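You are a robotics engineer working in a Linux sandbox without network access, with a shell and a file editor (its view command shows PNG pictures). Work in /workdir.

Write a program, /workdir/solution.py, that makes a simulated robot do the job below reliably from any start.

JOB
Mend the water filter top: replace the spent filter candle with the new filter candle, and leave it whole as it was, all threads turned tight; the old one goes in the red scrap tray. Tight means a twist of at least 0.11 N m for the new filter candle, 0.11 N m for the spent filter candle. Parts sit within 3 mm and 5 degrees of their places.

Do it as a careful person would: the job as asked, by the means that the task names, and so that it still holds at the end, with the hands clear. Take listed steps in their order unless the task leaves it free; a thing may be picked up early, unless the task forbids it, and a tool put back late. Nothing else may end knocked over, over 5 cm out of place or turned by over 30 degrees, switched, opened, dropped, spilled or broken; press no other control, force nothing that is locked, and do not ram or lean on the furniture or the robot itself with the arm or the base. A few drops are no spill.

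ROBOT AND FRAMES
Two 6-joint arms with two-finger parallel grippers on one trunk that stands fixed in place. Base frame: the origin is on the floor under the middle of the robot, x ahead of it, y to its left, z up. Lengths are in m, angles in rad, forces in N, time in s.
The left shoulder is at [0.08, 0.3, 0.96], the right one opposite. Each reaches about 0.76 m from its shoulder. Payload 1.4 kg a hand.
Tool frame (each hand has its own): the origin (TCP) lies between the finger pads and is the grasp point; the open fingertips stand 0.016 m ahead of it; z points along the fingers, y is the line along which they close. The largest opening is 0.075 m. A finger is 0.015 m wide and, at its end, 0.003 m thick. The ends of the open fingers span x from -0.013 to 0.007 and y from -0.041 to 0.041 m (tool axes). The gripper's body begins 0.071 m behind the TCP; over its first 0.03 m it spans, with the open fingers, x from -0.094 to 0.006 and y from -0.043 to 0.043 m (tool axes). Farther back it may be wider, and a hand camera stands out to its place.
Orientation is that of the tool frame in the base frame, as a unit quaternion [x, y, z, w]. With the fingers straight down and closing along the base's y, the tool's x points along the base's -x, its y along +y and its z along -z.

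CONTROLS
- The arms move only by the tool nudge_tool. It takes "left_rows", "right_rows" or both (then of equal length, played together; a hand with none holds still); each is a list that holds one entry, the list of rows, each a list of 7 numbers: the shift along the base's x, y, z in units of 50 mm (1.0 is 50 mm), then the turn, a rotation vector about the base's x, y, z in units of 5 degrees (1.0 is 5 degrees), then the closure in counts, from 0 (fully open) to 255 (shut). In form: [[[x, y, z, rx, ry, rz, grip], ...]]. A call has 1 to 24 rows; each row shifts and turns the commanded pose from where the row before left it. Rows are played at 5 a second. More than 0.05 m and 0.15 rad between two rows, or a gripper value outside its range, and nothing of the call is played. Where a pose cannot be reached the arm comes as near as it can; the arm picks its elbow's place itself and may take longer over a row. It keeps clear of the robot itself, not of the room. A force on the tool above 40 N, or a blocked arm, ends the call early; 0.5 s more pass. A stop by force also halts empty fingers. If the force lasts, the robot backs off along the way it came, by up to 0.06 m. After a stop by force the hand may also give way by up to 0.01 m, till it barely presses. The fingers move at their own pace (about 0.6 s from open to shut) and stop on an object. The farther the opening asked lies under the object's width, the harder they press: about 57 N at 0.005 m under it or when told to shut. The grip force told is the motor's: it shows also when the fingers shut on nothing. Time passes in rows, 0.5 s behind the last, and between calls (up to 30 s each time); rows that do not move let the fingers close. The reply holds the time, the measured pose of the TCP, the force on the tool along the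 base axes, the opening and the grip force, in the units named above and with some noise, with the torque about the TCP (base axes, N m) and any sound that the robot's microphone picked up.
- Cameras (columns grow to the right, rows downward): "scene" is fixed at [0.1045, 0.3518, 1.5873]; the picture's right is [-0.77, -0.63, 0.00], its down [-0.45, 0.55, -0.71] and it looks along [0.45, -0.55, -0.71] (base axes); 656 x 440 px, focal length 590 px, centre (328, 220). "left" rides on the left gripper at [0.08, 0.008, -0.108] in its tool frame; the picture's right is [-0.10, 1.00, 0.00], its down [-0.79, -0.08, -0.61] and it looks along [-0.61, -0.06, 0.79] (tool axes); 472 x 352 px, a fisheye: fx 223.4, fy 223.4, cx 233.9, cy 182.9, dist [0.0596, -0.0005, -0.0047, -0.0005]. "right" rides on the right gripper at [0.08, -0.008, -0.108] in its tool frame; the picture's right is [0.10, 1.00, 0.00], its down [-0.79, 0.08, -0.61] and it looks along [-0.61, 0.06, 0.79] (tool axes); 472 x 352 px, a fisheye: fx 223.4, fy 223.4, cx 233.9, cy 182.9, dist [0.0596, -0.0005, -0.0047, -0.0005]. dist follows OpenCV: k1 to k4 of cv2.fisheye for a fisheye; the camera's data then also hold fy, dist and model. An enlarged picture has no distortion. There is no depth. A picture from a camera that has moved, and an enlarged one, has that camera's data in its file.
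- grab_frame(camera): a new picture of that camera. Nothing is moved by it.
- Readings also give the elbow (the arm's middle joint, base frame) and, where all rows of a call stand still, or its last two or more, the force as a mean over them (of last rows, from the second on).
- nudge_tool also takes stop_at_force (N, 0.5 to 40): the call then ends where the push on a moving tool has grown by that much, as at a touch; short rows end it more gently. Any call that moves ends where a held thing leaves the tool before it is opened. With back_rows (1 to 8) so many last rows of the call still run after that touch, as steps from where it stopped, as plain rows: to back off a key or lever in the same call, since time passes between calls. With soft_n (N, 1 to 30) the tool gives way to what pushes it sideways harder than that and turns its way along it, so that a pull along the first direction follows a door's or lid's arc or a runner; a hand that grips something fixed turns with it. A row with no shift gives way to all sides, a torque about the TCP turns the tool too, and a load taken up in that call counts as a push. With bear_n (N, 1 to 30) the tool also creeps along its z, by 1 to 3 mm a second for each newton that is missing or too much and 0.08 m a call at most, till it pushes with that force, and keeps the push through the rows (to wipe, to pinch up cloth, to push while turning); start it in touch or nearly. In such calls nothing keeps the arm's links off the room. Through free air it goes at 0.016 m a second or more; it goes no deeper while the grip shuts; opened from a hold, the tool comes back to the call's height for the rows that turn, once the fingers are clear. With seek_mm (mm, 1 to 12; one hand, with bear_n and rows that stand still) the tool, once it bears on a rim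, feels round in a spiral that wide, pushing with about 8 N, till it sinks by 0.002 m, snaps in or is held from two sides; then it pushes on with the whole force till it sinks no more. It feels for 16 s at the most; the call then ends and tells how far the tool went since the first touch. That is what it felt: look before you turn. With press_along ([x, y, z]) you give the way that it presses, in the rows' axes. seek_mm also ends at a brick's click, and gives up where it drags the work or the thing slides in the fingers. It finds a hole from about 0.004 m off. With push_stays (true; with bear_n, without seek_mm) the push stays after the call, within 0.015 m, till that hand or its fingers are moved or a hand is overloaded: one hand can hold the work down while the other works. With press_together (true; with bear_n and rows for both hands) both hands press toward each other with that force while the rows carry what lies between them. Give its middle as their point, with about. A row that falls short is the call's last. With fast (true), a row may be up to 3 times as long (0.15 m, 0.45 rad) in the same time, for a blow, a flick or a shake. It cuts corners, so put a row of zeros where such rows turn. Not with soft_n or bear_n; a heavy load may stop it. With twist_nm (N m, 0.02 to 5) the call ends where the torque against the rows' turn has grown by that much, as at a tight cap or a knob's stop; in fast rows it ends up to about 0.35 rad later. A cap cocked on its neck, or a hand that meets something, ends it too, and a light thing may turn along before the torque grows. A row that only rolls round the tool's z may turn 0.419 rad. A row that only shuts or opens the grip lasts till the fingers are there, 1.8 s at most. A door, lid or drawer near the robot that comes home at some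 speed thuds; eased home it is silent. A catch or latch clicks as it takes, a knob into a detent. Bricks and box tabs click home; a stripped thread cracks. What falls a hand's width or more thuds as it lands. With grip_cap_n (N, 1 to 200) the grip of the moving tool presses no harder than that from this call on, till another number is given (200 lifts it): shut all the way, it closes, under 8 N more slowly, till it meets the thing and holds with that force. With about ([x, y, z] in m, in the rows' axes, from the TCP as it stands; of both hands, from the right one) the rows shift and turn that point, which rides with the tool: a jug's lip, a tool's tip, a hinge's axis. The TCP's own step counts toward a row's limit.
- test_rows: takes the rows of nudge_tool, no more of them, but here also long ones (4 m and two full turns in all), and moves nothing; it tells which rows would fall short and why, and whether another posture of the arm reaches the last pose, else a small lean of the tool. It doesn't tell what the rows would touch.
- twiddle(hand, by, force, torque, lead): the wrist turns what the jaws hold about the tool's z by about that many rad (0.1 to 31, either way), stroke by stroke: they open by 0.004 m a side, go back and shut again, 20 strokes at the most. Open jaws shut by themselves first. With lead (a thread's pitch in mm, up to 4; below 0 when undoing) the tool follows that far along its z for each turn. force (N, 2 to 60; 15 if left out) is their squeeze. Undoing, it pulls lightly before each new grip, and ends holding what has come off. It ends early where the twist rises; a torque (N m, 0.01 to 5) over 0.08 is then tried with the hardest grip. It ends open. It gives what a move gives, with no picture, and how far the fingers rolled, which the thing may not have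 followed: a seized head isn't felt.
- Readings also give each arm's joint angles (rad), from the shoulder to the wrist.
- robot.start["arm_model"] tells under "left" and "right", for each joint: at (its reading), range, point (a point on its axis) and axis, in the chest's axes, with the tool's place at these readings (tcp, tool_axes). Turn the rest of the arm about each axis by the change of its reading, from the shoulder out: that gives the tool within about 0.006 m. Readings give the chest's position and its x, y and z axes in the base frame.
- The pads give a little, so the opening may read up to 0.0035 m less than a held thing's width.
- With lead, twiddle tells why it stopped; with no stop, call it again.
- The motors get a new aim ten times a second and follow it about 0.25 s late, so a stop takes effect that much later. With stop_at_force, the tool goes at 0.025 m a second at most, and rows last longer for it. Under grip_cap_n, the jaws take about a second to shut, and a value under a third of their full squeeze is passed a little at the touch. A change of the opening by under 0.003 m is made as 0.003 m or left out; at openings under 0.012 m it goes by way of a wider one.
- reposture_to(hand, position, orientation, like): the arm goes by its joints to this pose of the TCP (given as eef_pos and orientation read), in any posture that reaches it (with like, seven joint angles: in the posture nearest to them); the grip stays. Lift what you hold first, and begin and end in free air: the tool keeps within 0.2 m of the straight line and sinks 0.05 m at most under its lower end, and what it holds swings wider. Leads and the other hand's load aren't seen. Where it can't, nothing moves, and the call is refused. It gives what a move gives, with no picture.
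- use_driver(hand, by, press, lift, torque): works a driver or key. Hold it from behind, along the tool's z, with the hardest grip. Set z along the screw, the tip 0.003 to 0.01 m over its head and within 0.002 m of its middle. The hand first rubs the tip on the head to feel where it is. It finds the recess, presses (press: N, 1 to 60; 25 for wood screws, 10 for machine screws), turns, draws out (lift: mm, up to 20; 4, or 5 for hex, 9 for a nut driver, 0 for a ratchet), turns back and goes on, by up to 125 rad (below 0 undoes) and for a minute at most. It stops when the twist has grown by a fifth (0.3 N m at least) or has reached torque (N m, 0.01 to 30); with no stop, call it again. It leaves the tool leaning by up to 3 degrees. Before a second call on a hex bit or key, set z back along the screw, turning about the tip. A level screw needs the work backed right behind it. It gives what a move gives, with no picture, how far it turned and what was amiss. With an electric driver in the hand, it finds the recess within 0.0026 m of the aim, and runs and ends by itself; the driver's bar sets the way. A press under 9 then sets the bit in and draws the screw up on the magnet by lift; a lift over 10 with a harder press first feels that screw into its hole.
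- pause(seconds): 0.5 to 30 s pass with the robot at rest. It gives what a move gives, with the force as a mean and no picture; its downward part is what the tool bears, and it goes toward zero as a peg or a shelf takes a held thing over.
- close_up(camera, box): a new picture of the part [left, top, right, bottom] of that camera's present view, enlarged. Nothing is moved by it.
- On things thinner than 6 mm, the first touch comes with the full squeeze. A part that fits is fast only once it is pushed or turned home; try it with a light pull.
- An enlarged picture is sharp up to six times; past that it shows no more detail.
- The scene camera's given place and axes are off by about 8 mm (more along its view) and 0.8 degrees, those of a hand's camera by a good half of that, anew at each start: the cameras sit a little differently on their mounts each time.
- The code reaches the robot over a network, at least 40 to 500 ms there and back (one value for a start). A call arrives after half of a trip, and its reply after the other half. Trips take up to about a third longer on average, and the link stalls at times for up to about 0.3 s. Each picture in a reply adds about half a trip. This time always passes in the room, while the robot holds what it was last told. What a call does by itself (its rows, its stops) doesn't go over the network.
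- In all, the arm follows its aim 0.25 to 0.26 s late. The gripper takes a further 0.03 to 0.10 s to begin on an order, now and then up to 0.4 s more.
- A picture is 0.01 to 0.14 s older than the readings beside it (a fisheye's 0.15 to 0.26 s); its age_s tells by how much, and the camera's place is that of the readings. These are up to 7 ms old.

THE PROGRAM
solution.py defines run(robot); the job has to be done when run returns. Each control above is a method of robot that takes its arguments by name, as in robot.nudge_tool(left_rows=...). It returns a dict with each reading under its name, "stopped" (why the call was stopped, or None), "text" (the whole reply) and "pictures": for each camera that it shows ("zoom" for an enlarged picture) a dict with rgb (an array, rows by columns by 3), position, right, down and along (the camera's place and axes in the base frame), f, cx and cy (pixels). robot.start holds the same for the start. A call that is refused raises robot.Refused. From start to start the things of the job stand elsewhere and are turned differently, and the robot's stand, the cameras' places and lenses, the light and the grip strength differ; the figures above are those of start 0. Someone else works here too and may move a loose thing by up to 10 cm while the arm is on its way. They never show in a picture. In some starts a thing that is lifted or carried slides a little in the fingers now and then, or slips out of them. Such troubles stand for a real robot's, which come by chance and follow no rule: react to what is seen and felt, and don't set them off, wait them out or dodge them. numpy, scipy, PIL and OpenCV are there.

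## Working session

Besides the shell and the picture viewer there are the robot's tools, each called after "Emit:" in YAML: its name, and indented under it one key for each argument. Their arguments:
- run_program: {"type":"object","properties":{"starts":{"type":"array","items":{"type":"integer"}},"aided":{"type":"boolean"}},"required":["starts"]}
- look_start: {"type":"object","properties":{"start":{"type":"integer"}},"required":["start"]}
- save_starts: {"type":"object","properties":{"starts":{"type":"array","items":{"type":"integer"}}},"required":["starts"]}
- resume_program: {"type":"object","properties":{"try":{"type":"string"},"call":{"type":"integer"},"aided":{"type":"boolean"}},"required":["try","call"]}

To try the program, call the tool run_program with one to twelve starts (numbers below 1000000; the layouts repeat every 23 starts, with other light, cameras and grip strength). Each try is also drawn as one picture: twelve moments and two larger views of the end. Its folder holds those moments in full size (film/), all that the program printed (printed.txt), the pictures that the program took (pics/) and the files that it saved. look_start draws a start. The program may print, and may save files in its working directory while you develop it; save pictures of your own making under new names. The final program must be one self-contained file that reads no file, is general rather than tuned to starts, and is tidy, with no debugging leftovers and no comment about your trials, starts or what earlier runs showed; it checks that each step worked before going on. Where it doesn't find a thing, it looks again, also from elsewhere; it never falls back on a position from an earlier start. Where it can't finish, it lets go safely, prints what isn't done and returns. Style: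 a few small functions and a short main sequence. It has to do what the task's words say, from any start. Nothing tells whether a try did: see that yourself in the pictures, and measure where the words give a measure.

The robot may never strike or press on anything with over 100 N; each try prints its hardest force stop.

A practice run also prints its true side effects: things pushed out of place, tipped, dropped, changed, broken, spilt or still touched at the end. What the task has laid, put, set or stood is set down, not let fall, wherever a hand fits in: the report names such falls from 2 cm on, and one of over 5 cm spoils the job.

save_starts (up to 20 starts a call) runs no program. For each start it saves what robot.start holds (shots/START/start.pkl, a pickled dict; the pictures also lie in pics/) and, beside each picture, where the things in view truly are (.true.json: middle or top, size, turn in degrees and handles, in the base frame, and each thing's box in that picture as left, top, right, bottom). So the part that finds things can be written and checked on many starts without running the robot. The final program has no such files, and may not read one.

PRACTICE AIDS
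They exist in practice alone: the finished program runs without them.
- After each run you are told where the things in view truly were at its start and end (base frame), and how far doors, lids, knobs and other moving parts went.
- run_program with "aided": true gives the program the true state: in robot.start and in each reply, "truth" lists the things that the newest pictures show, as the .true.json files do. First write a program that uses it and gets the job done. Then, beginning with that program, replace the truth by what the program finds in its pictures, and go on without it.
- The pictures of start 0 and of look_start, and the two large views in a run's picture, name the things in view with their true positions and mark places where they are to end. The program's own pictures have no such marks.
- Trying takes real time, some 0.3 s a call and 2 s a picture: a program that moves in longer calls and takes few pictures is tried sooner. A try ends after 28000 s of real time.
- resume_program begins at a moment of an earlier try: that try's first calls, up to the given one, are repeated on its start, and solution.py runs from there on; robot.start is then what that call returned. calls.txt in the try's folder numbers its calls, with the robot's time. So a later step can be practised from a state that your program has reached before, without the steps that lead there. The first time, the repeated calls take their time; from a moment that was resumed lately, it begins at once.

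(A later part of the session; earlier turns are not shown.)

```bash
cd /workdir && ls . src dev runs shots && cat src/a_geom.py src/b_arm.py
```

```text
.:
__pycache__
dev
mont.py
pics
runs
shots
solution.py
src
start0
tmp

dev:
cam.py
e1.py
e2.py
e3.py
e4.py
e5.py
e6.py
e7.py
ho.py
kin.py
lg.py
lib.py
mk.sh
mock0.py
model0.py
o1.py
o2.py
o3.py
o4.py
o5.py
o6.py
p1.py
p2.py
p3.py
p4.py
pp.py
reach.py
rec.py
shape.py
stiff.py
sv.py
t1.py
t2.py
tm.py
xlib.py

runs:
002_start0
003_start0
004_start0
005_start0
006_start0
007_start0
008_start0
009_start0
010_start0

shots:
0
1
10
11
2
3
4
5
6
7
8
9

src:
a_geom.py
b_arm.py
c_vision.py
d_parts.py
import cv2
import numpy as np
from scipy.linalg import block_diag
from scipy.ndimage import map_coordinates
from scipy.optimize import least_squares
from scipy.spatial.transform import Rotation

DEG = np.pi / 180
UP = np.array([0.0, 0.0, 1.0])


class Trouble(Exception):
    """A step did not work."""


# ---------------------------------------------------------------- poses (4 x 4)

def pose(at=(0, 0, 0), turn=(0, 0, 0)):
    T = np.eye(4)
    T[:3, :3] = cv2.Rodrigues(np.array(turn, float))[0]
    T[:3, 3] = at
    return T


def turn_of(T):
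    return Rotation.from_matrix(T[:3, :3]).as_rotvec()


def inv(T):
    return np.linalg.inv(T)


def apply(T, points):
    return np.asarray(points) @ T[:3, :3].T + T[:3, 3]


def norm(v):
    return np.linalg.norm(v, axis=-1)


def unit(v):
    return v / (norm(v)[..., None] + 1e-12)


def step(A, B):
    """Shift and turn, in the outer axes, that lead from pose A to pose B."""
    return np.r_[B[:3, 3] - A[:3, 3], turn_of(B @ inv(A))]


def stepped(T, by):
    """T shifted and turned about its own origin, in the outer axes."""
    out = pose(turn=np.r_[by, 0, 0, 0][3:6]) @ T
    out[:3, 3] = T[:3, 3] + by[:3]
    return out


def raised(T, height):
    return stepped(T, height * UP)


def pointing(at, heading, lean=0.0):
    """Fingers down with the camera behind them, then leant forward along the heading."""
    return pose(at, heading * UP) @ pose(turn=(0, np.pi - lean, 0))


# ---------------------------------------------------------------- arms

JOINTS = [0, 1, 3, 4, 5, 6]
FRICTION = np.array([0.27, 0.85, 0.8, 0.5, 0.55, 0.4]) * DEG  # how far each joint trails its aim
OPEN = 0.075


def parts_of(way, pace):
    """Fractions that cut a way into rows of at most `pace` times the longest row."""
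    count = int(max(norm(way[:3]) / 0.05, norm(way[3:]) / 0.15) / pace) + 1
    return np.arange(1, count + 1) / count


class Arm:
    """One arm, moved in the frame of the work board (origin in the middle of its top)."""

    def __init__(self, robot, side, readings):
        self.robot, self.side, self.readings = robot, side, readings
        model = robot.start["arm_model"][side]
        chest = np.array(robot.start["chest position"])
        self.rest = np.array(model["at"])[JOINTS]
        self.range = np.array(model["range"])[JOINTS]
        self.pivots = np.array(model["point"])[JOINTS] + chest
        self.axes = unit(np.array(model["axis"])[JOINTS])
        tool = Rotation.from_matrix(np.transpose(model["tool_axes"])).as_rotvec()
        self.tool = pose(model["tcp"] + chest, tool)
        self.errors = np.zeros(9)  # six joint offsets, then the shift from base to board
        self.doubt = np.diag(np.r_[np.array([4, 0.7, 0.7, 4, 3, 4]) * DEG, 0.2, 0.2, 0.02] ** 2)
        self.mount = self.told_mount(robot.start["pictures"][side])
        self.mount[:3, 3] = 0.08, 0.008 if side == "left" else -0.008, -0.108
        self.command = self.read_pose()
        self.target, self.way = self.joints(), np.zeros(6)  # where each joint should be, and which way it last ran
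        self.sag, self.friction = np.zeros(6), FRICTION
        self.grip = 0.0

    def read(self, name):
        return np.array(self.readings[f"{self.side}_{name}"])

    def read_pose(self):
        return pose(self.read("eef_pos"), Rotation.from_quat(self.read("orientation")).as_rotvec())

    def told_mount(self, picture):
        axes = np.transpose([picture["right"], picture["down"], picture["along"]])
        return inv(self.read_pose()) @ pose(picture["position"], Rotation.from_matrix(axes).as_rotvec())

    def joints(self):
        return self.read("joint angles")[JOINTS]

    def gap(self):
        return float(self.read("finger_gap"))

    def chain(self, q):
        """Tool pose and Jacobian at the joint angles q."""
        T, axes, pivots = np.eye(4), [], []
        for axis, pivot, angle in zip(self.axes, self.pivots, q - self.rest):
            axes.append(T[:3, :3] @ axis)
            pivots.append(apply(T, pivot))
            joint = pose(turn=axis * angle)
            joint[:3, 3] = pivot - apply(joint, pivot)
            T = T @ joint
        T = T @ self.tool
        return T, np.c_[np.cross(axes, T[:3, 3] - pivots), axes].T

    def placed(self, q, errors=None):
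        """Where the tool truly is at the joint readings q."""
        errors = self.errors if errors is None else errors
        return pose(errors[6:]) @ self.chain(q + errors[:6])[0]

    def where(self, errors=None):
        q = self.joints()
        return self.placed(q, errors) @ inv(self.chain(q)[0]) @ self.read_pose()

    def solve(self, goal, q):
        """Joint readings that bring the tool nearest to the goal, and the room left to their limits."""
        goal = pose(-self.errors[6:]) @ goal
        weights = np.repeat([10.0, 1.0], 3)
        low, high = self.range.T.copy()
        low[2] = 0.3  # the elbow is straight a little below this
        for _ in range(30):
            T, jacobian = self.chain(q + self.errors[:6])
            miss, jacobian = weights * step(T, goal), weights[:, None] * jacobian
            if norm(miss) < 2e-4:
                return q, min((q - low).min(), (high - q).min())
            for _ in range(2):
                change = np.linalg.solve(jacobian.T @ jacobian + 1e-3 * np.eye(6), jacobian.T @ miss)
                jacobian = jacobian * ~((q <= low) & (change < 0) | (q >= high) & (change > 0))
            q = np.clip(q + change * min(1, 0.4 / (abs(change).max() + 1e-9)), low, high)
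        return q, -norm(miss)

    def room(self, *goals):
        """The least room to the joint limits over these poses; below zero if one is out of reach."""
        return min(self.solve(goal, self.rest)[1] for goal in goals)

    def eased(self, goal):
        """The goal, leant outward as far as it takes to reach it with room to spare."""
        heading = self.heading(goal[:3, 3])
        for lean in np.arange(0, 60, 3) * DEG:
            leant = stepped(goal, np.r_[0, 0, 0, lean * np.sin(heading), -lean * np.cos(heading), 0])
            if self.room(leant) > 0.08:
                return leant
        return goal

    def heading(self, point):
        """Direction from the shoulder to a point."""
        x, y = (point[:2] - self.errors[6:8]) - self.pivots[0][:2]
        return np.arctan2(y, x)

    def aims(self, goals, pace):
        """Commanded poses, one a row, along straight lines through the goals."""
        here, turned_at, aims = self.placed(self.target), self.joints(), [self.command]
        for goal in goals:
            way = step(here, goal)
            for part in parts_of(way, 0.8 * pace):
                self.target = self.solve(stepped(here, way * part), self.target)[0]
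                runs = abs(self.target - turned_at) > 0.0012
                self.way = np.where(runs, np.sign(self.target - turned_at), self.way)
                turned_at = np.where(runs, self.target, turned_at)
                row = step(aims[-1], self.chain(self.target + self.sag + self.way * self.friction)[0])
                aims += [stepped(aims[-1], row * share) for share in parts_of(row, 0.98)]
            here = goal
        return aims[1:] + aims[-1:]

    def rows(self, aims):
        rows = []
        for before, aim in zip([self.command] + aims, aims):
            way = step(before, aim)
            rows.append([*map(float, way / np.repeat([0.05, 5 * DEG], 3)), self.grip])
        return rows

    def call(self, control, **arguments):
        reply = getattr(self.robot, control)(**arguments)
        self.readings.update(reply)
        return reply

    def play(self, aims, **options):
        """Play commanded poses; returns why they were cut short, or None."""
        for first in range(0, len(aims), 24):
            batch = aims[first:first + 24]
            stopped = self.call("nudge_tool", **{f"{self.side}_rows": [self.rows(batch)]}, **options)["stopped"]
            if stopped:
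                self.catch_up([self.command] + batch if "row's line" in stopped else None)
                return stopped
            self.command = batch[-1]

    def catch_up(self, line=None):
        """Take over the commanded pose that the robot has kept after an early end."""
        self.command, self.target = self.read_pose(), self.joints()
        if line:
            line = [stepped(A, step(A, B) * part) for A, B in zip(line, line[1:]) for part in np.linspace(0, 1, 30)]
            self.command = min(line, key=lambda T: norm(step(T, self.command) * [1, 1, 1, 0.1, 0.1, 0.1]))

    def push(self, *goals, pace=1.0, **options):
        """Go through the goals; the soft joints give way to whatever the hand meets."""
        return self.play(self.aims(goals, pace), **options)

    def move(self, *goals, pace=1.0, within=1.0):
        """Go through free air, learn what the joints trail by and correct till the readings are that close."""
        for _ in range(5):
            stopped = self.push(*goals, pace=pace)
            if stopped:
                return stopped
            short = self.target - self.joints()
            self.sag = np.clip(self.sag + 0.6 * short, -3 * DEG, 3 * DEG)
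            self.friction = np.clip(self.friction + 0.25 * short * self.way, FRICTION / 2, FRICTION * 2.5)
            goals = goals[-1:]
            if norm(step(self.where(), goals[0]) * [1, 1, 1, 0.1, 0.1, 0.1]) < within:
                break

    def jaws(self, opening, **options):
        self.grip = float(np.clip(255 * (1 - opening / OPEN), 0, 255))
        self.play([self.command], **options)
        return self.gap()

    def look(self):
        self.call("pause", seconds=0.5)  # a picture is older than the readings beside it
        picture = self.robot.grab_frame(camera=self.side)["pictures"][self.side]
        return hide_hand(View(picture, self.where() @ self.mount), self)
```

```bash
cd /workdir && cat src/c_vision.py src/d_parts.py
```

```text
# ---------------------------------------------------------------- pictures

class View:
    """A hand camera's picture with the camera's pose."""

    def __init__(self, picture, camera):
        self.camera = camera
        self.rgb = np.asarray(picture["rgb"])
        self.focus, self.centre = picture["f"], np.array([picture["cx"], picture["cy"]])
        self.lens = np.poly1d([c for k in picture["dist"][::-1] for c in (k, 0)] + [1, 0])
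        self.smooth = cv2.GaussianBlur(self.rgb.astype(np.float32), (0, 0), 0.6)
        self.usable = np.ones(self.rgb.shape[:2], np.uint8)
        v, u = np.indices(self.usable.shape)
        self.usable[np.hypot(u - self.centre[0], v - self.centre[1]) > 1.1 * self.focus] = 0
        self.usable[[0, 1, -2, -1]] = self.usable[:, [0, 1, -2, -1]] = 0

    def pixels(self, points):
        """Project points given in the camera's frame."""
        off_axis = norm(points[..., :2])[..., None] + 1e-12
        angle = np.minimum(np.arctan2(off_axis, points[..., 2:]), 1.6)
        return self.centre + self.focus * self.lens(angle) * points[..., :2] / off_axis

    def rays(self, pixels):
        """Directions, in the board's frame, that pixels look along."""
        flat = (np.asarray(pixels, float) - self.centre) / self.focus
        angles = np.linspace(0, 1.6, 400)
        angle = np.interp(norm(flat), self.lens(angles), angles)[..., None]
        return np.concatenate([np.sin(angle) * unit(flat), np.cos(angle)], -1) @ self.camera[:3, :3].T

    def on_level(self, pixels, height):
        rays = self.rays(pixels)
        return self.camera[:3, 3] + rays * ((height - self.camera[2, 3]) / np.minimum(rays[..., 2:], -0.05))

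    def sample(self, pixels):
        flat = pixels.reshape(-1, pixels.shape[-2], 2).astype(np.float32)
        return cv2.remap(self.smooth, flat, None, cv2.INTER_LINEAR, None, cv2.BORDER_REPLICATE).reshape(*pixels.shape[:-1], 3)

    def sees(self, pixels):
        return map_coordinates(self.usable, [pixels[..., 1], pixels[..., 0]], order=0) > 0

    def across(self, points, along):
        """Pixels of edge points (camera's frame) and the picture's directions across the edge."""
        pixels = self.pixels(points)
        along = unit(self.pixels(points + 1e-4 * along) - pixels)
        return pixels, along[..., ::-1] * [1, -1]

    def edges(self, pixels, across, contrast, reach):
        """The strongest step of the expected kind within `reach` pixels of each point."""
        offsets = np.arange(-reach - 1.5, reach + 1.6, 0.5)
        colours = self.sample(pixels[:, None] + offsets[:, None] * across[:, None])
        strength = strength_of(colours[:, 4:], colours[:, :-4], contrast[:, None])
        offsets, index = offsets[2:-2], np.arange(len(pixels))
        best = np.argmax((strength * (1 - 0.4 * (offsets / reach) ** 2))[:, 1:-1], 1) + 1
        left, peak, right = (strength[index, best + k] for k in (-1, 0, 1))
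        shift = offsets[best] + np.clip(0.25 * (left - right) / np.minimum(left - 2 * peak + right, -1e-6), -0.7, 0.7)
        found = pixels + shift[:, None] * across
        return found, (peak > 0.025) & (abs(shift) <= reach) & self.sees(found)


BRIGHTER, BLUER, ANY = (1, 0, 0), (0, 1, 0), (0, 0, 0)


def tint(rgb):
    """Brightness, blue against yellow and green against red; light and shade change only the first."""
    logs = np.log(rgb + 12)
    return logs @ np.array([[0.15, -0.5, -1], [0.15, -0.5, 1], [0.15, 1, 0]], np.float32)


def strength_of(left, right, contrast):
    """The size of a step of colour, weighted by how well it agrees with the expected contrast."""
    agreement = (unit(tint(left) - tint(right)) * contrast).sum(-1) + 0.3 * ~contrast.any(-1)
    return norm(left - right) / np.sqrt(60 * (left + right + 60).sum(-1)) * np.clip(0.35 + agreement, 0, 1)


def polyline(corners, contrast, count):
    """Edge samples, each a row of place, direction and the contrast of its left to its right."""
    parts = (np.arange(count)[:, None] + 0.5) / count
    return np.vstack([np.c_[a + parts * (b - a), np.tile(np.r_[unit(b - a), contrast], (count, 1))]
                      for a, b in zip(corners, corners[1:])])


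def fit(view, outline, place, doubt, reaches):
    """Pull an outline onto the picture's edges.

    place(x) is the thing's pose in the camera's frame, where x has the mean zero and the
    covariance `doubt`; outline(eye) gives its edge samples as seen from a point of its frame.
    Returns x, its covariance and the share of the outline that lies on edges.
    """
    x, prior, share = np.zeros(len(doubt)), np.linalg.cholesky(inv(doubt)).T, 0.0
    for reach in reaches:
        T = place(x)
        samples = outline(inv(T)[:3, 3])
        pixels, across = view.across(apply(T, samples[:, :3]), samples[:, 3:6] @ T[:3, :3].T)
        found, good = view.edges(pixels, across, samples[:, 6:], reach)
        if good.sum() < 8:
            return x, doubt, 0.0
        slack = max(0.5, reach / 5)

        def misses(x):
            return ((view.pixels(apply(place(x), samples[good, :3])) - found[good]) * across[good]).sum(1)

        def cost(x):
            miss = misses(x) / slack
            return np.r_[np.sign(miss) * np.sqrt(np.log1p(miss ** 2)), prior @ x]

        result = least_squares(cost, x, x_scale=np.sqrt(np.diag(doubt)), max_nfev=12)
        x = result.x
        share = (abs(misses(x)) < 1).sum() / max(view.sees(pixels).sum(), 30)
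    return x, inv(result.jac.T @ result.jac), share


# ---------------------------------------------------------------- calibration

FINGER_Z = np.array([16.3, 12.3, 6.3, 0.3, -9.7, -19.7, -29.7]) / 1000
FINGER_BACK_X = np.array([-4.7, -8.3, -13.8, -18.6, -24.8, -31.6, -37.9]) / 1000
FINGER_THICK = np.array([2.6, 3.4, 4.4, 5.5, 7.2, 11.2, 15.4]) / 1000
FINGER_FRONT_X = 0.0063
BOARD = np.array([0.34, 0.88, 0.012])


def finger_corners(gap):
    """Both fingers' outlines in the tool's frame, as the hand's camera sees them."""
    inner = np.c_[FINGER_BACK_X, np.full(7, gap / 2), FINGER_Z]
    outer = np.c_[np.full(7, FINGER_FRONT_X), gap / 2 + FINGER_THICK, FINGER_Z]
    finger = np.vstack([inner[::-1], [FINGER_FRONT_X, gap / 2, FINGER_Z[0]], outer])
    return finger, finger[::-1] * [1, -1, 1]


def hide_hand(view, arm):
    """Mark the pixels that the hand itself covers."""
    for finger, side in zip(finger_corners(arm.gap()), (1, -1)):
        root = [[FINGER_FRONT_X, side * (arm.gap() / 2 + 0.036), -0.071], [-0.065, side * arm.gap() / 2, -0.071]]
        corners = np.vstack([finger, root[::side]])
        pixels = view.pixels(apply(inv(arm.mount), corners)).round().astype(np.int32)
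        cv2.fillPoly(view.usable, [pixels], 0)
        cv2.polylines(view.usable, [pixels], True, 0, 6)
    body = np.linspace([-0.06, -0.08, -0.06], [-0.06, 0.08, -0.06], 9)
    pixels = np.vstack([view.pixels(apply(inv(arm.mount), body)), [[420, 270], [420, 360], [50, 360], [50, 270]]])
    cv2.fillPoly(view.usable, [pixels.round().astype(np.int32)], 0)
    return view


def calibrate_mount(arm, view):
    """Find the camera's place on the hand from where it shows the fingers."""
    samples = np.vstack([polyline(finger, BRIGHTER, 3) for finger in finger_corners(arm.gap())])
    x, _, share = fit(view, lambda eye: samples, lambda x: inv(pose(x) @ arm.mount),
                      np.eye(3) * 0.005 ** 2, (16, 10, 6, 3, 2))
    if share > 0.7:
        arm.mount = pose(x) @ arm.mount
    return share > 0.7


def board_outline(eye):
    corners = np.array([[1, 1, 0], [-1, 1, 0], [-1, -1, 0], [1, -1, 0], [1, 1, 0]]) * BOARD / 2
    sides = []
    for a, b in zip(corners, corners[1:]):
        drop = BOARD[2] * UP * ((eye - (a + b) / 2) @ (a + b) > 0)
        sides.append(polyline([b - drop, a - drop], BLUER, 40))
    return np.vstack(sides)


def find_board(arm, view):
    """Rough calibration: try many places of the board against the blue top around it."""
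    rng = np.random.default_rng(0)
    samples = board_outline(UP)[::2]
    outward = np.cross(UP, samples[:, 3:6])
    camera = arm.where(np.zeros(9)) @ arm.mount
    mean = np.r_[arm.pivots[0][0] + 0.43, 0, TABLE_HEIGHT + BOARD[2], 0, 0, 0]
    spread = np.array([0.1, 0.15, 0.004, 0.05, 0.05, 0.06])
    for width in (0.04, 0.03, 0.025, 0.02, 0.015, 0.012):
        tries = mean + spread * rng.standard_normal((2500, 6))
        turns = Rotation.from_rotvec(tries[:, 3:]).as_matrix() @ camera[:3, :3]
        inside, outside = (view.pixels((samples[:, :3] + k * width * outward + tries[:, None, :3] - camera[:3, 3]) @ turns)
                           for k in (-1, 1))
        change = np.clip(tint(view.sample(outside)) - tint(view.sample(inside)), -0.5, 0.5)[..., 1]
        best = tries[np.argsort(-(change * view.sees(inside) * view.sees(outside)).sum(1))[:40]]
        mean, spread = best.mean(0), best.std(0) * 1.2
    goal = stepped(camera, np.r_[-mean[:3], mean[3:]]) @ inv(arm.mount)
    arm.errors[3:6] = np.linalg.solve(arm.chain(arm.joints())[1][3:, 3:], mean[3:])
    arm.errors[6:] += step(arm.where(), goal)[:3]


def calibrate_joints(arm, view, reaches):
    """Improve the joint offsets and the board's place from the board's edges."""
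    play = np.diag(np.repeat([0.0015, 0.25 * DEG], 3) ** 2)
    x, doubt, share = fit(view, board_outline, lambda x: inv(stepped(arm.where(arm.errors + x[:9]), x[9:]) @ arm.mount),
                          block_diag(arm.doubt, play), reaches)
    if share > 0.4:
        arm.errors, arm.doubt = arm.errors + x[:9], doubt[:9, :9]
    return share


TABLE_HEIGHT = 0.735
# ---------------------------------------------------------------- the parts

BLACK, WHITE, STEEL = (-1, 0, 0), (0.9, 0.4, 0), (0, 0, 0)
CREAM, GREEN, BLUE, BROWN = (0.9, 0, 0.4), (-0.3, 0, 0.9), (0, 1, 0), (0, -0.7, -0.7)


def cross2(u, v):
    return u[..., 0] * v[..., 1] - u[..., 1] * v[..., 0]


class Part:
    """A round part. Its profile runs from the middle of its foot, the origin, to the middle
    of its top: radius and height in mm, and the colour of the face that begins there."""

    def __init__(self, name, *profile):
        self.name = name
        self.corners = np.array([corner[:2] for corner in profile]) / 1000
        self.colours = np.array([corner[2] for corner in profile[:-1]], float)
        self.radius, self.height = self.corners.max(0)

    def hides(self, points, eye):
        """Which of the points lie behind the part."""
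        ray = points[:, None] + np.geomspace(0.002, 0.2, 14)[:, None] * unit(eye - points)[:, None]
        ray = np.dstack([norm(ray[..., :2]), ray[..., 2]])[:, :, None]
        a, b, c, d = ray[:, :-1], ray[:, 1:], self.corners[:-1], self.corners[1:]
        return ((cross2(b - a, c - a) * cross2(b - a, d - a) < 0)
                & (cross2(d - c, a - c) * cross2(d - c, b - c) < 0)).any((1, 2))

    def outline(self, eye):
        """Samples of the edges that show from the eye: rims, creases and flanks."""
        def round_at(corner, angle):
            return np.stack(np.broadcast_arrays(corner[0] * np.cos(angle), corner[0] * np.sin(angle), corner[1]), -1)

        away, toward = norm(eye[:2]) + 1e-9, np.arctan2(eye[1], eye[0])
        slopes = unit(np.diff(self.corners, axis=0))
        level = cross2([0, eye[2]] - self.corners[:-1], slopes)
        samples = []
        for k, (corner, slope, colour) in enumerate(zip(self.corners, slopes, self.colours)):
            if slope[1] * away > abs(level[k]):
                spread = np.arccos(-level[k] / (slope[1] * away))
                ends = self.corners[k:k + 2]
                for side in (1, -1):
                    flank = [round_at(end, toward + side * spread) for end in ends[::side]]
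                    samples.append(polyline(flank, colour, int(norm(ends[1] - ends[0]) / 0.003) + 1))
            if k:
                angles = np.linspace(-np.pi, np.pi, int(20 + 700 * corner[0]), endpoint=False)
                before, after = (slopes[j, 1] * away * np.cos(angles) + level[j] > 0 for j in (k - 1, k))
                contrast = np.outer(after, colour) - np.outer(before, self.colours[k - 1])
                rim = (before != after) & (cross2(slopes[k - 1], slope) > 0)
                crease = before & after & (contrast.any(1) | (slopes[k - 1] @ slope < 0.3))
                ring = np.c_[round_at(corner, toward + angles), round_at((1, 0), toward + angles + np.pi / 2), unit(contrast)]
                samples.append(ring[rim | crease])
        samples = np.vstack(samples)
        return samples[~self.hides(samples[:, :3], eye)]


def candle_of(name, colour):
    return Part(name, (0, 0, BLACK), (6, 0, BLACK), (6, 9, BLACK), (28.5, 9, BLACK), (28.5, 17, BLACK),
                (26.5, 17, colour), (26.5, 56.5, colour), (22.5, 63.5, colour), (12, 67.3, colour), (0, 69))


LID = Part("lid", (0, 0, STEEL), (93, 0, STEEL), (93, 9.5, STEEL), (45, 28, STEEL), (10, 30, BLACK),
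           (13, 38, BLACK), (13, 48, BLACK), (11, 50, BLACK), (0, 50))
DISH = Part("strainer dish", (0, 0, CREAM), (75, 0, CREAM), (80, 17, CREAM), (87.5, 17, CREAM), (87.5, 20, CREAM),
            (77, 20, CREAM), (71, 2, CREAM), (26, 2, CREAM), (26, 20, CREAM), (22, 22, GREEN), (22, 33, GREEN),
            (21, 35, GREEN), (16.5, 35, (-0.3, 0, 0)), (0, 35))
CAGE = Part("candle cage", (0, 0, BLUE), (33.2, 0, BLUE), (33.2, 77.5, BLUE), (10.5, 77.5, BLUE), (10.5, 93, BLUE), (0, 93))
CHAMBER = Part("chamber", (0, 0, STEEL), (85, 0, STEEL), (85, 122, STEEL), (83, 122, STEEL), (83, 10, STEEL),
               (29.5, 10, BLACK), (29.5, 22.5, BLACK), (9, 22.5, (-1.5, 0, 0)), (0, 15))
SPENT, FRESH = candle_of("spent candle", BROWN), candle_of("new candle", WHITE)


def refine(view, part, guess, doubt, reaches=(8, 5, 3, 2)):
    """The part's pose near a guess that is good to `doubt` (three shifts, two tilts), and the share of its outline seen."""
    seen = inv(view.camera) @ guess
    x, _, share = fit(view, part.outline, lambda x: seen @ pose(x[:3], (*x[3:], 0)), np.diag(np.square(doubt)), reaches)
    return guess @ pose(x[:3], (*x[3:], 0)), share
```

```bash
cd /workdir && cat dev/lib.py dev/rec.py dev/mk.sh dev/mock0.py; cat dev/e6.py; cat dev/e7.py
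```

```text
import sys,pickle,glob,json,time
for f in sorted(glob.glob('/workdir/src/[a-d]_*.py')): exec(compile(open(f).read(),f,'exec'))
sys.path.insert(0,'/workdir/dev'); from cam import grid
np.set_printoptions(precision=4,suppress=True,linewidth=200)
class Pin(View):
    def __init__(s,p,camera):
        View.__init__(s,dict(p,dist=[0,0,0,0]),camera); s.lens=np.tan; s.usable[2:-2,2:-2]=1
class FakeArm:
    def __init__(s,m,g): s.mount=m; s.gap=lambda:g
def frame(p): T=np.eye(4); T[:3,:3]=np.transpose([p['right'],p['down'],p['along']]); T[:3,3]=p['position']; return T
def views(run):
    log=pickle.load(open(run+'/log.pkl','rb')); ex=pickle.load(open(run+'/extra.pkl','rb')); out={}; last={}
    for i,tag,side,C,m,g in ex['views']:
        p=list(log[i][2]['pictures'].values())[0]
        if side.startswith('zoom'):
            s=side[4:]; st=log[0][2] if 'left' in log[0][2]['pictures'] else pickle.load(open('/workdir/shots/'+run.split('start')[1]+'/start.pkl','rb')); full=st['pictures'][s]
            rd={}
            for e in log[:i]: rd.update(e[2])
            def rp(r): return pose(r[s+'_eef_pos'],Rotation.from_quat(r[s+'_orientation']).as_rotvec())
            told=rp(rd)@inv(rp(st))@frame(full)
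            v=Pin(p,C@inv(told)@frame(p) if told is not None else C)
        else: v=hide_hand(View(p,C),FakeArm(m,g))
        v.tag=f'{i} {tag} {side}'; v.mount=m; out[i]=v
    return out
def show(v,items,scale=2,crop=True,size=472):
    im=cv2.resize(v.rgb,None,fx=scale,fy=scale,interpolation=cv2.INTER_CUBIC); P=[]
    for part,T in items:
        S=inv(v.camera)@T; s=part.outline(inv(S)[:3,3]); px,ac=v.across(apply(S,s[:,:3]),s[:,3:6]@S[:3,:3].T); f,g=v.edges(px,ac,s[:,6:],2)
        ok=g&(norm(f-px)<1); se=v.sees(px)
        for p,o,e in zip(px,ok,se):
            if e: cv2.circle(im,tuple(((p+.5)*scale*16-8).astype(int)),12,(0,255,0) if o else (255,0,255),-1,cv2.LINE_AA,4); P.append(p)
    if crop and P:
        P=np.array(P)*scale; c=(P.min(0)+P.max(0))/2; h=max((P.max(0)-P.min(0)).max()/2+15,40); k=size/(2*h)
        im=cv2.warpAffine(im,np.array([[k,0,size/2-k*c[0]],[0,k,size/2-k*c[1]]]),(size,size),flags=cv2.INTER_LINEAR)
    cv2.putText(im,v.tag,(3,14),0,.5,(255,255,0)); return im

# ---- development recorder
import pickle as _pk, time as _tm
np.set_printoptions(precision=4, suppress=True, linewidth=170)
class Rec:
    def __init__(s, robot):
        s._r=robot; s.start=robot.start; s.Refused=robot.Refused; s.log=[('start',{},robot.start,0)]; s.truth={}; s.t0=_tm.time(); s._note(robot.start)
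    def _note(s,rep):
        for t in rep.get('truth') or []: s.truth[t['name']]=t
    def __getattr__(s,name):
        def call(**kw):
            rep=getattr(s._r,name)(**kw); s._note(rep); s.log.append((name,kw,rep,_tm.time()-s.t0)); return rep
        return call
    def save(s,extra=None):
        _pk.dump(s.log,open('log.pkl','wb')); _pk.dump(extra,open('extra.pkl','wb'))
cd /workdir; cat src/a_geom.py src/b_arm.py src/c_vision.py src/d_parts.py dev/rec.py dev/$1.py > solution.py; python3 -m py_compile solution.py
import sys,pickle,json,copy
src=open('solution.py').read(); G={'__name__':'sol'}; exec(compile(src,'solution.py','exec'),G)
import numpy as np
from scipy.spatial.transform import Rotation
class Refused(Exception): pass
class Mock:
    Refused=Refused
    def __init__(s,i):
        s.start=pickle.load(open(f'shots/{i}/start.pkl','rb')); s.st={k:v for k,v in s.start.items() if k not in('pictures','arm_model')}
        s.start['truth']=[t for k in ['scene','left','right'] for t in json.load(open(f'shots/{i}/pics/000_{k}.true.json'))['things']]
        s.a={h:G['Arm'](s,h,s.st) for h in('left','right')}
    def nudge_tool(s,**kw):
        for h,a in s.a.items():
            if h+'_rows' not in kw: continue
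            rows=kw[h+'_rows'][0]; assert 1<=len(rows)<=24
            for k,r in enumerate(rows):
                d=np.array(r[:6])*np.repeat([.05,np.radians(5)],3)
                if np.linalg.norm(d[:3])>.05 or np.linalg.norm(d[3:])>.15: print(np.round(rows,2)); raise Refused(f'row {k+1}')
                a.command=G['stepped'](a.command,d); q,room=a.solve(a.command,a.joints())
                if room<-1e-3: print('short',h,room)
                T=a.chain(q)[0]; s.st[h+'_joint angles']=list(np.insert(q,2,0)); s.st[h+'_eef_pos']=list(T[:3,3]); s.st[h+'_orientation']=list(Rotation.from_matrix(T[:3,:3]).as_quat())
                s.st[h+'_finger_gap']=.075*(1-r[6]/255); s.st['time_s']+=.2
        s.st['time_s']+=.6
        return dict(s.st,pictures={})
    def grab_frame(s,camera): return {'pictures':{camera:s.start['pictures'][camera]},'stopped':None}
    def close_up(s,camera,box): return {'pictures':{},'stopped':None}
    def twiddle(s,**kw): return dict(s.st,pictures={},text='')
    def reposture_to(s,**kw): return dict(s.st,pictures={},text='')
    def pause(s,**kw): return dict(s.st,pictures={},text='')
if 'nocal' in sys.argv:
    cj=G['calibrate_joints']; G['calibrate_joints']=lambda a,v,r:0
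import os; m=Mock(int(sys.argv[1]))
if 'resume' in sys.argv:
    for e in pickle.load(open('runs/007_start0/log.pkl','rb'))[:110]: m.st.update({k:v for k,v in e[2].items() if k not in('pictures','arm_model')})
    [a.catch_up() for a in m.a.values()]; m.start['truth']=m.st.pop('truth')+[dict(name=n,centre=[.5,0,.8],yaw=0,tilt=0) for n in('filter chamber','spent filter candle')]
os.chdir('tmp'); G['run'](m)
def run(robot):
    old=_pk.load(open('/workdir/runs/007_start0/log.pkl','rb')); ex=_pk.load(open('/workdir/runs/007_start0/extra.pkl','rb'))
    robot=Rec(robot); extra={'views':[]}; rd={}
    for n,kw,r,t in old: rd.update(r)
    robot.start=old[0][2]; r0=dict(robot.start); L,R=[Arm(robot,h,r0) for h in ('left','right')]; r0.update(rd); rd=r0
    for a,e in zip((L,R),ex['errors']):
        a.errors=e; a.mount=[v[4] for v in ex['views'] if v[2]==a.side][-1]; a.catch_up()
    try: main(robot,extra,L,R,rd)
    finally: robot.save(extra)
def main(robot,extra,L,R,rd):
    B=np.array([.547,-.11,.747]); KP=np.array([80,80,80,10,10,10.])
    def sh(tag,a=R):
        e=a.target-a.joints(); W=np.linalg.solve(a.chain(a.joints())[1].T,KP*e); T=a.where()
        print(len(robot.log)-1,tag,rd['time_s'],(T[:3,3]*1000).round(1),'hd %.1f'%(np.arctan2(-T[0,1],T[1,1])/DEG),'e',(e/DEG).round(1),'W',W[:3].round(1),'%.2f'%W[5],'F',a.read('contact_force'),a.read('torque')[2],a.gap(),(rd['stopped'] or '')[:90],[l for l in rd['text'].split('\n') if 'sound' in l or 'heard' in l] or '')
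    def look(a,tag):
        v=a.look(); extra['views'].append((len(robot.log)-1,tag,a.side,v.camera,a.mount,a.gap()))
        print('      T',*[(((np.array(t['centre'])-B)*1000).round().tolist(),t['yaw'],t['tilt']) for t in (robot.truth.get(n) for n in('filter chamber','spent filter candle')) if t])
        return v
    def zoom(a,P,size,tag):
        C=a.where()@a.mount; u,v=View(robot.start['pictures'][a.side],C).pixels(apply(inv(C),P)); h=size*.75
        robot.close_up(camera=a.side,box=[int(max(0,u-size)),int(max(0,v-h)),int(min(471,u+size)),int(min(351,v+h))]); extra['views'].append((len(robot.log)-1,tag,'zoom'+a.side,C,a.mount,a.gap()))
    R.catch_up()
    try: R.call('reposture_to',hand='right',position=list(map(float,R.read('eef_pos'))),orientation=list(map(float,R.read('orientation'))))
    except robot.Refused as e: print('refused',e)
    sh('sync'); print(rd['text'][-200:])
    C=pose((0,-.2,.0135)); h0=R.heading(C[:3,3]); D=[.003,.003,.003,.01,.01]
    def G(h,dz=0): return pointing(C[:3,3]+(.052+dz)*UP,h0+h*DEG,15*DEG)@pose((.002,0,-.008))
    def see(tag):
        nonlocal C
        v=look(R,tag); T,s=refine(v,SPENT,C,D); C=pose(T[:3,3]); print('      seen',(T[:3,3]*1000).round(1),(turn_of(T)/DEG).round(1),'%.2f'%s)
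    R.move(G(0,.07),within=.002); sh('high'); see('high'); R.jaws(.064,grip_cap_n=25); R.move(G(0,.03),within=.0015); sh('hover'); see('hover')
    R.move(G(0),pace=.4,within=.0015); sh('at0'); R.move(*[G(x) for x in np.linspace(0,-90,10)[1:]],within=.0015); sh('at'); see('at'); R.jaws(0); sh('shut')
    for h in (-88,-86,-84,-82,-80,-77,-74,-70,-60):
        R.push(G(h),pace=.3); sh('turn%d'%h); look(R,'turn')
    h=-60
    for k in range(7):
        for h1 in ([0,90] if k==0 else [-30,30,90]):
            R.push(*[G(x) for x in np.linspace(h,h1,7)[1:]],pace=1.2); h=h1; sh('turn%d'%h); look(R,'turn')
        see('end'); z=R.where()[2,3]; R.push(G(90,.012),pace=.3); sh('pull'); look(R,'pull')
        t=[robot.truth[n]['centre'][2] for n in('filter chamber','spent filter candle')]
        if t[1]-t[0]>.003 and t[0]-B[2]<.0615: break
        R.push(G(90),pace=.3); sh('back')
        if k==6: break
        R.jaws(.064); R.move(*[G(x) for x in np.linspace(90,-90,19)[1:]],pace=1.2,within=.002); h=-90; sh('return'); see('ret'); R.jaws(0); sh('shut')
    R.push(G(90,.03),pace=.3); sh('pull'); look(R,'pull')
    R.move(G(60,.05),G(30,.08),G(0,.13),pace=.6); look(R,'out'); zoom(R,apply(R.where(),[0,0,.025]),60,'held'); zoom(L,apply(R.where(),[0,0,.025]),35,'held')
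    R.move(stepped(G(0,.13),np.r_[.0,.06,0])); zoom(R,np.array([0,-.2,.02]),45,'floor');  look(R,'side'); zoom(L,apply(R.where(),[0,0,.025]),45,'held')
    R.move(G(0,.13))
def run(robot):
    old=_pk.load(open('/workdir/runs/007_start0/log.pkl','rb')); ex=_pk.load(open('/workdir/runs/007_start0/extra.pkl','rb'))
    robot=Rec(robot); extra={'views':[]}; rd={}
    for n,kw,r,t in old+_pk.load(open('/workdir/runs/009_start0/log.pkl','rb')): rd.update(r)
    robot.start=old[0][2]; r0=dict(robot.start); L,R=[Arm(robot,h,r0) for h in ('left','right')]; r0.update(rd); rd=r0
    for a,e in zip((L,R),ex['errors']):
        a.errors=e; a.mount=[v[4] for v in ex['views'] if v[2]==a.side][-1]; a.catch_up()
    try: main(robot,extra,L,R,rd)
    finally: robot.save(extra)
def main(robot,extra,L,R,rd):
    B=np.array([.547,-.11,.747]); KP=np.array([80,80,80,10,10,10.])
    def sh(tag,a=R):
        e=a.target-a.joints(); W=np.linalg.solve(a.chain(a.joints())[1].T,KP*e); T=a.where()
        print(len(robot.log)-1,tag,rd['time_s'],(T[:3,3]*1000).round(1),'hd %.1f'%(np.arctan2(-T[0,1],T[1,1])/DEG),'e',(e/DEG).round(1),'F',a.read('contact_force'),a.read('torque')[2],a.gap(),(rd['stopped'] or '')[:90],[l for l in rd['text'].split('\n') if 'sound' in l or 'heard' in l] or '')
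    def look(a,tag):
        v=a.look(); extra['views'].append((len(robot.log)-1,tag,a.side,v.camera,a.mount,a.gap()))
        print('      T',*[(((np.array(t['centre'])-B)*1000).round().tolist(),t['yaw'],t['tilt']) for t in (robot.truth.get(n) for n in('filter chamber','spent filter candle')) if t])
        return v
    def zoom(a,P,size,tag):
        C=a.where()@a.mount; u,v=View(robot.start['pictures'][a.side],C).pixels(apply(inv(C),P)); h=size*.75
        robot.close_up(camera=a.side,box=[int(max(0,u-size)),int(max(0,v-h)),int(min(471,u+size)),int(min(351,v+h))]); extra['views'].append((len(robot.log)-1,tag,'zoom'+a.side,C,a.mount,a.gap()))
    R.grip=255.; R.catch_up()
    R.call('reposture_to',hand='right',position=list(map(float,R.read('eef_pos'))),orientation=list(map(float,R.read('orientation')))); R.sag[1:3]=-.4*DEG
    C=pose((-.002,-.205,0)); h0=R.heading(C[:3,3]); H=inv(pointing(.052*UP,0,15*DEG)@pose((.002,0,-.008)))
    def G(h,z): return pose(C[:3,3]+z*UP,(h0+h*DEG)*UP)@inv(H)
    def see(tag):
        nonlocal C,H
        v=look(R,tag); T,s=refine(v,CHAMBER,C,[.004,.004,.003,.01,.01],(12,8,5,3,2)); C=pose(T[:3,3]); T2,s2=refine(v,SPENT,R.where()@H,[.003,.001,.004,.01,.04]); H=inv(R.where())@T2
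        print('      seen',(T[:3,3]*1000).round(1),(turn_of(T)/DEG).round(1),'%.2f'%s,'held',(T2[:3,3]*1000).round(1),(T2[:2,2]/DEG).round(1),'%.2f'%s2)
    R.move(G(0,.12),within=.002); see('high'); R.move(G(0,.06),within=.002); see('mid'); R.move(G(30,.05),G(60,.04),G(90,.03),within=.001); see('low')
    R.move(G(90,.027),within=.001); sh('over'); see('over')
    R.push(G(90,.014),pace=.2); sh('in'); see('in')
    R.push(G(90,.005),pace=.2); sh('in2'); look(R,'in2')
    def tz(): return robot.truth['spent filter candle']['centre'][2]-B[2]
    h=90; fine=0; z=R.where()[2,3]-G(90,0)[2,3]
    for k in range(70):
        press=.02 if fine<14 else .07
        dh=60 if tz()>.0495 else 30 if tz()>.0485 else 15 if not fine else 5
        if h-dh<-90:
            R.push(G(h,z),pace=.5); R.jaws(.064); sh('open'); R.move(*[G(x,z) for x in np.linspace(h,90,19)[1:]],pace=1.2,within=.002); h=90
            v=look(R,'ret'); T,s=refine(v,SPENT,pose(C[:3,3]+z*UP),[.003,.003,.003,.01,.01]); C[:2,3]=T[:2,3]; R.jaws(0); sh('shut')
        R.push(*[G(x,z-press) for x in np.linspace(h,h-dh,2+dh//10)[1:]],pace=1.2 if dh>20 else .5); h-=dh; sh('turn'); look(R,'turn'); z=R.where()[2,3]-G(90,0)[2,3]
        if fine or R.read('torque')[2]>.1: fine+=1
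        if fine>26 or 'crack' in rd['text']: break
    R.push(G(h,z),pace=.5); R.jaws(.064); R.move(G(h,z+.03),G(0,z+.06),G(0,.13)); look(R,'end')
```

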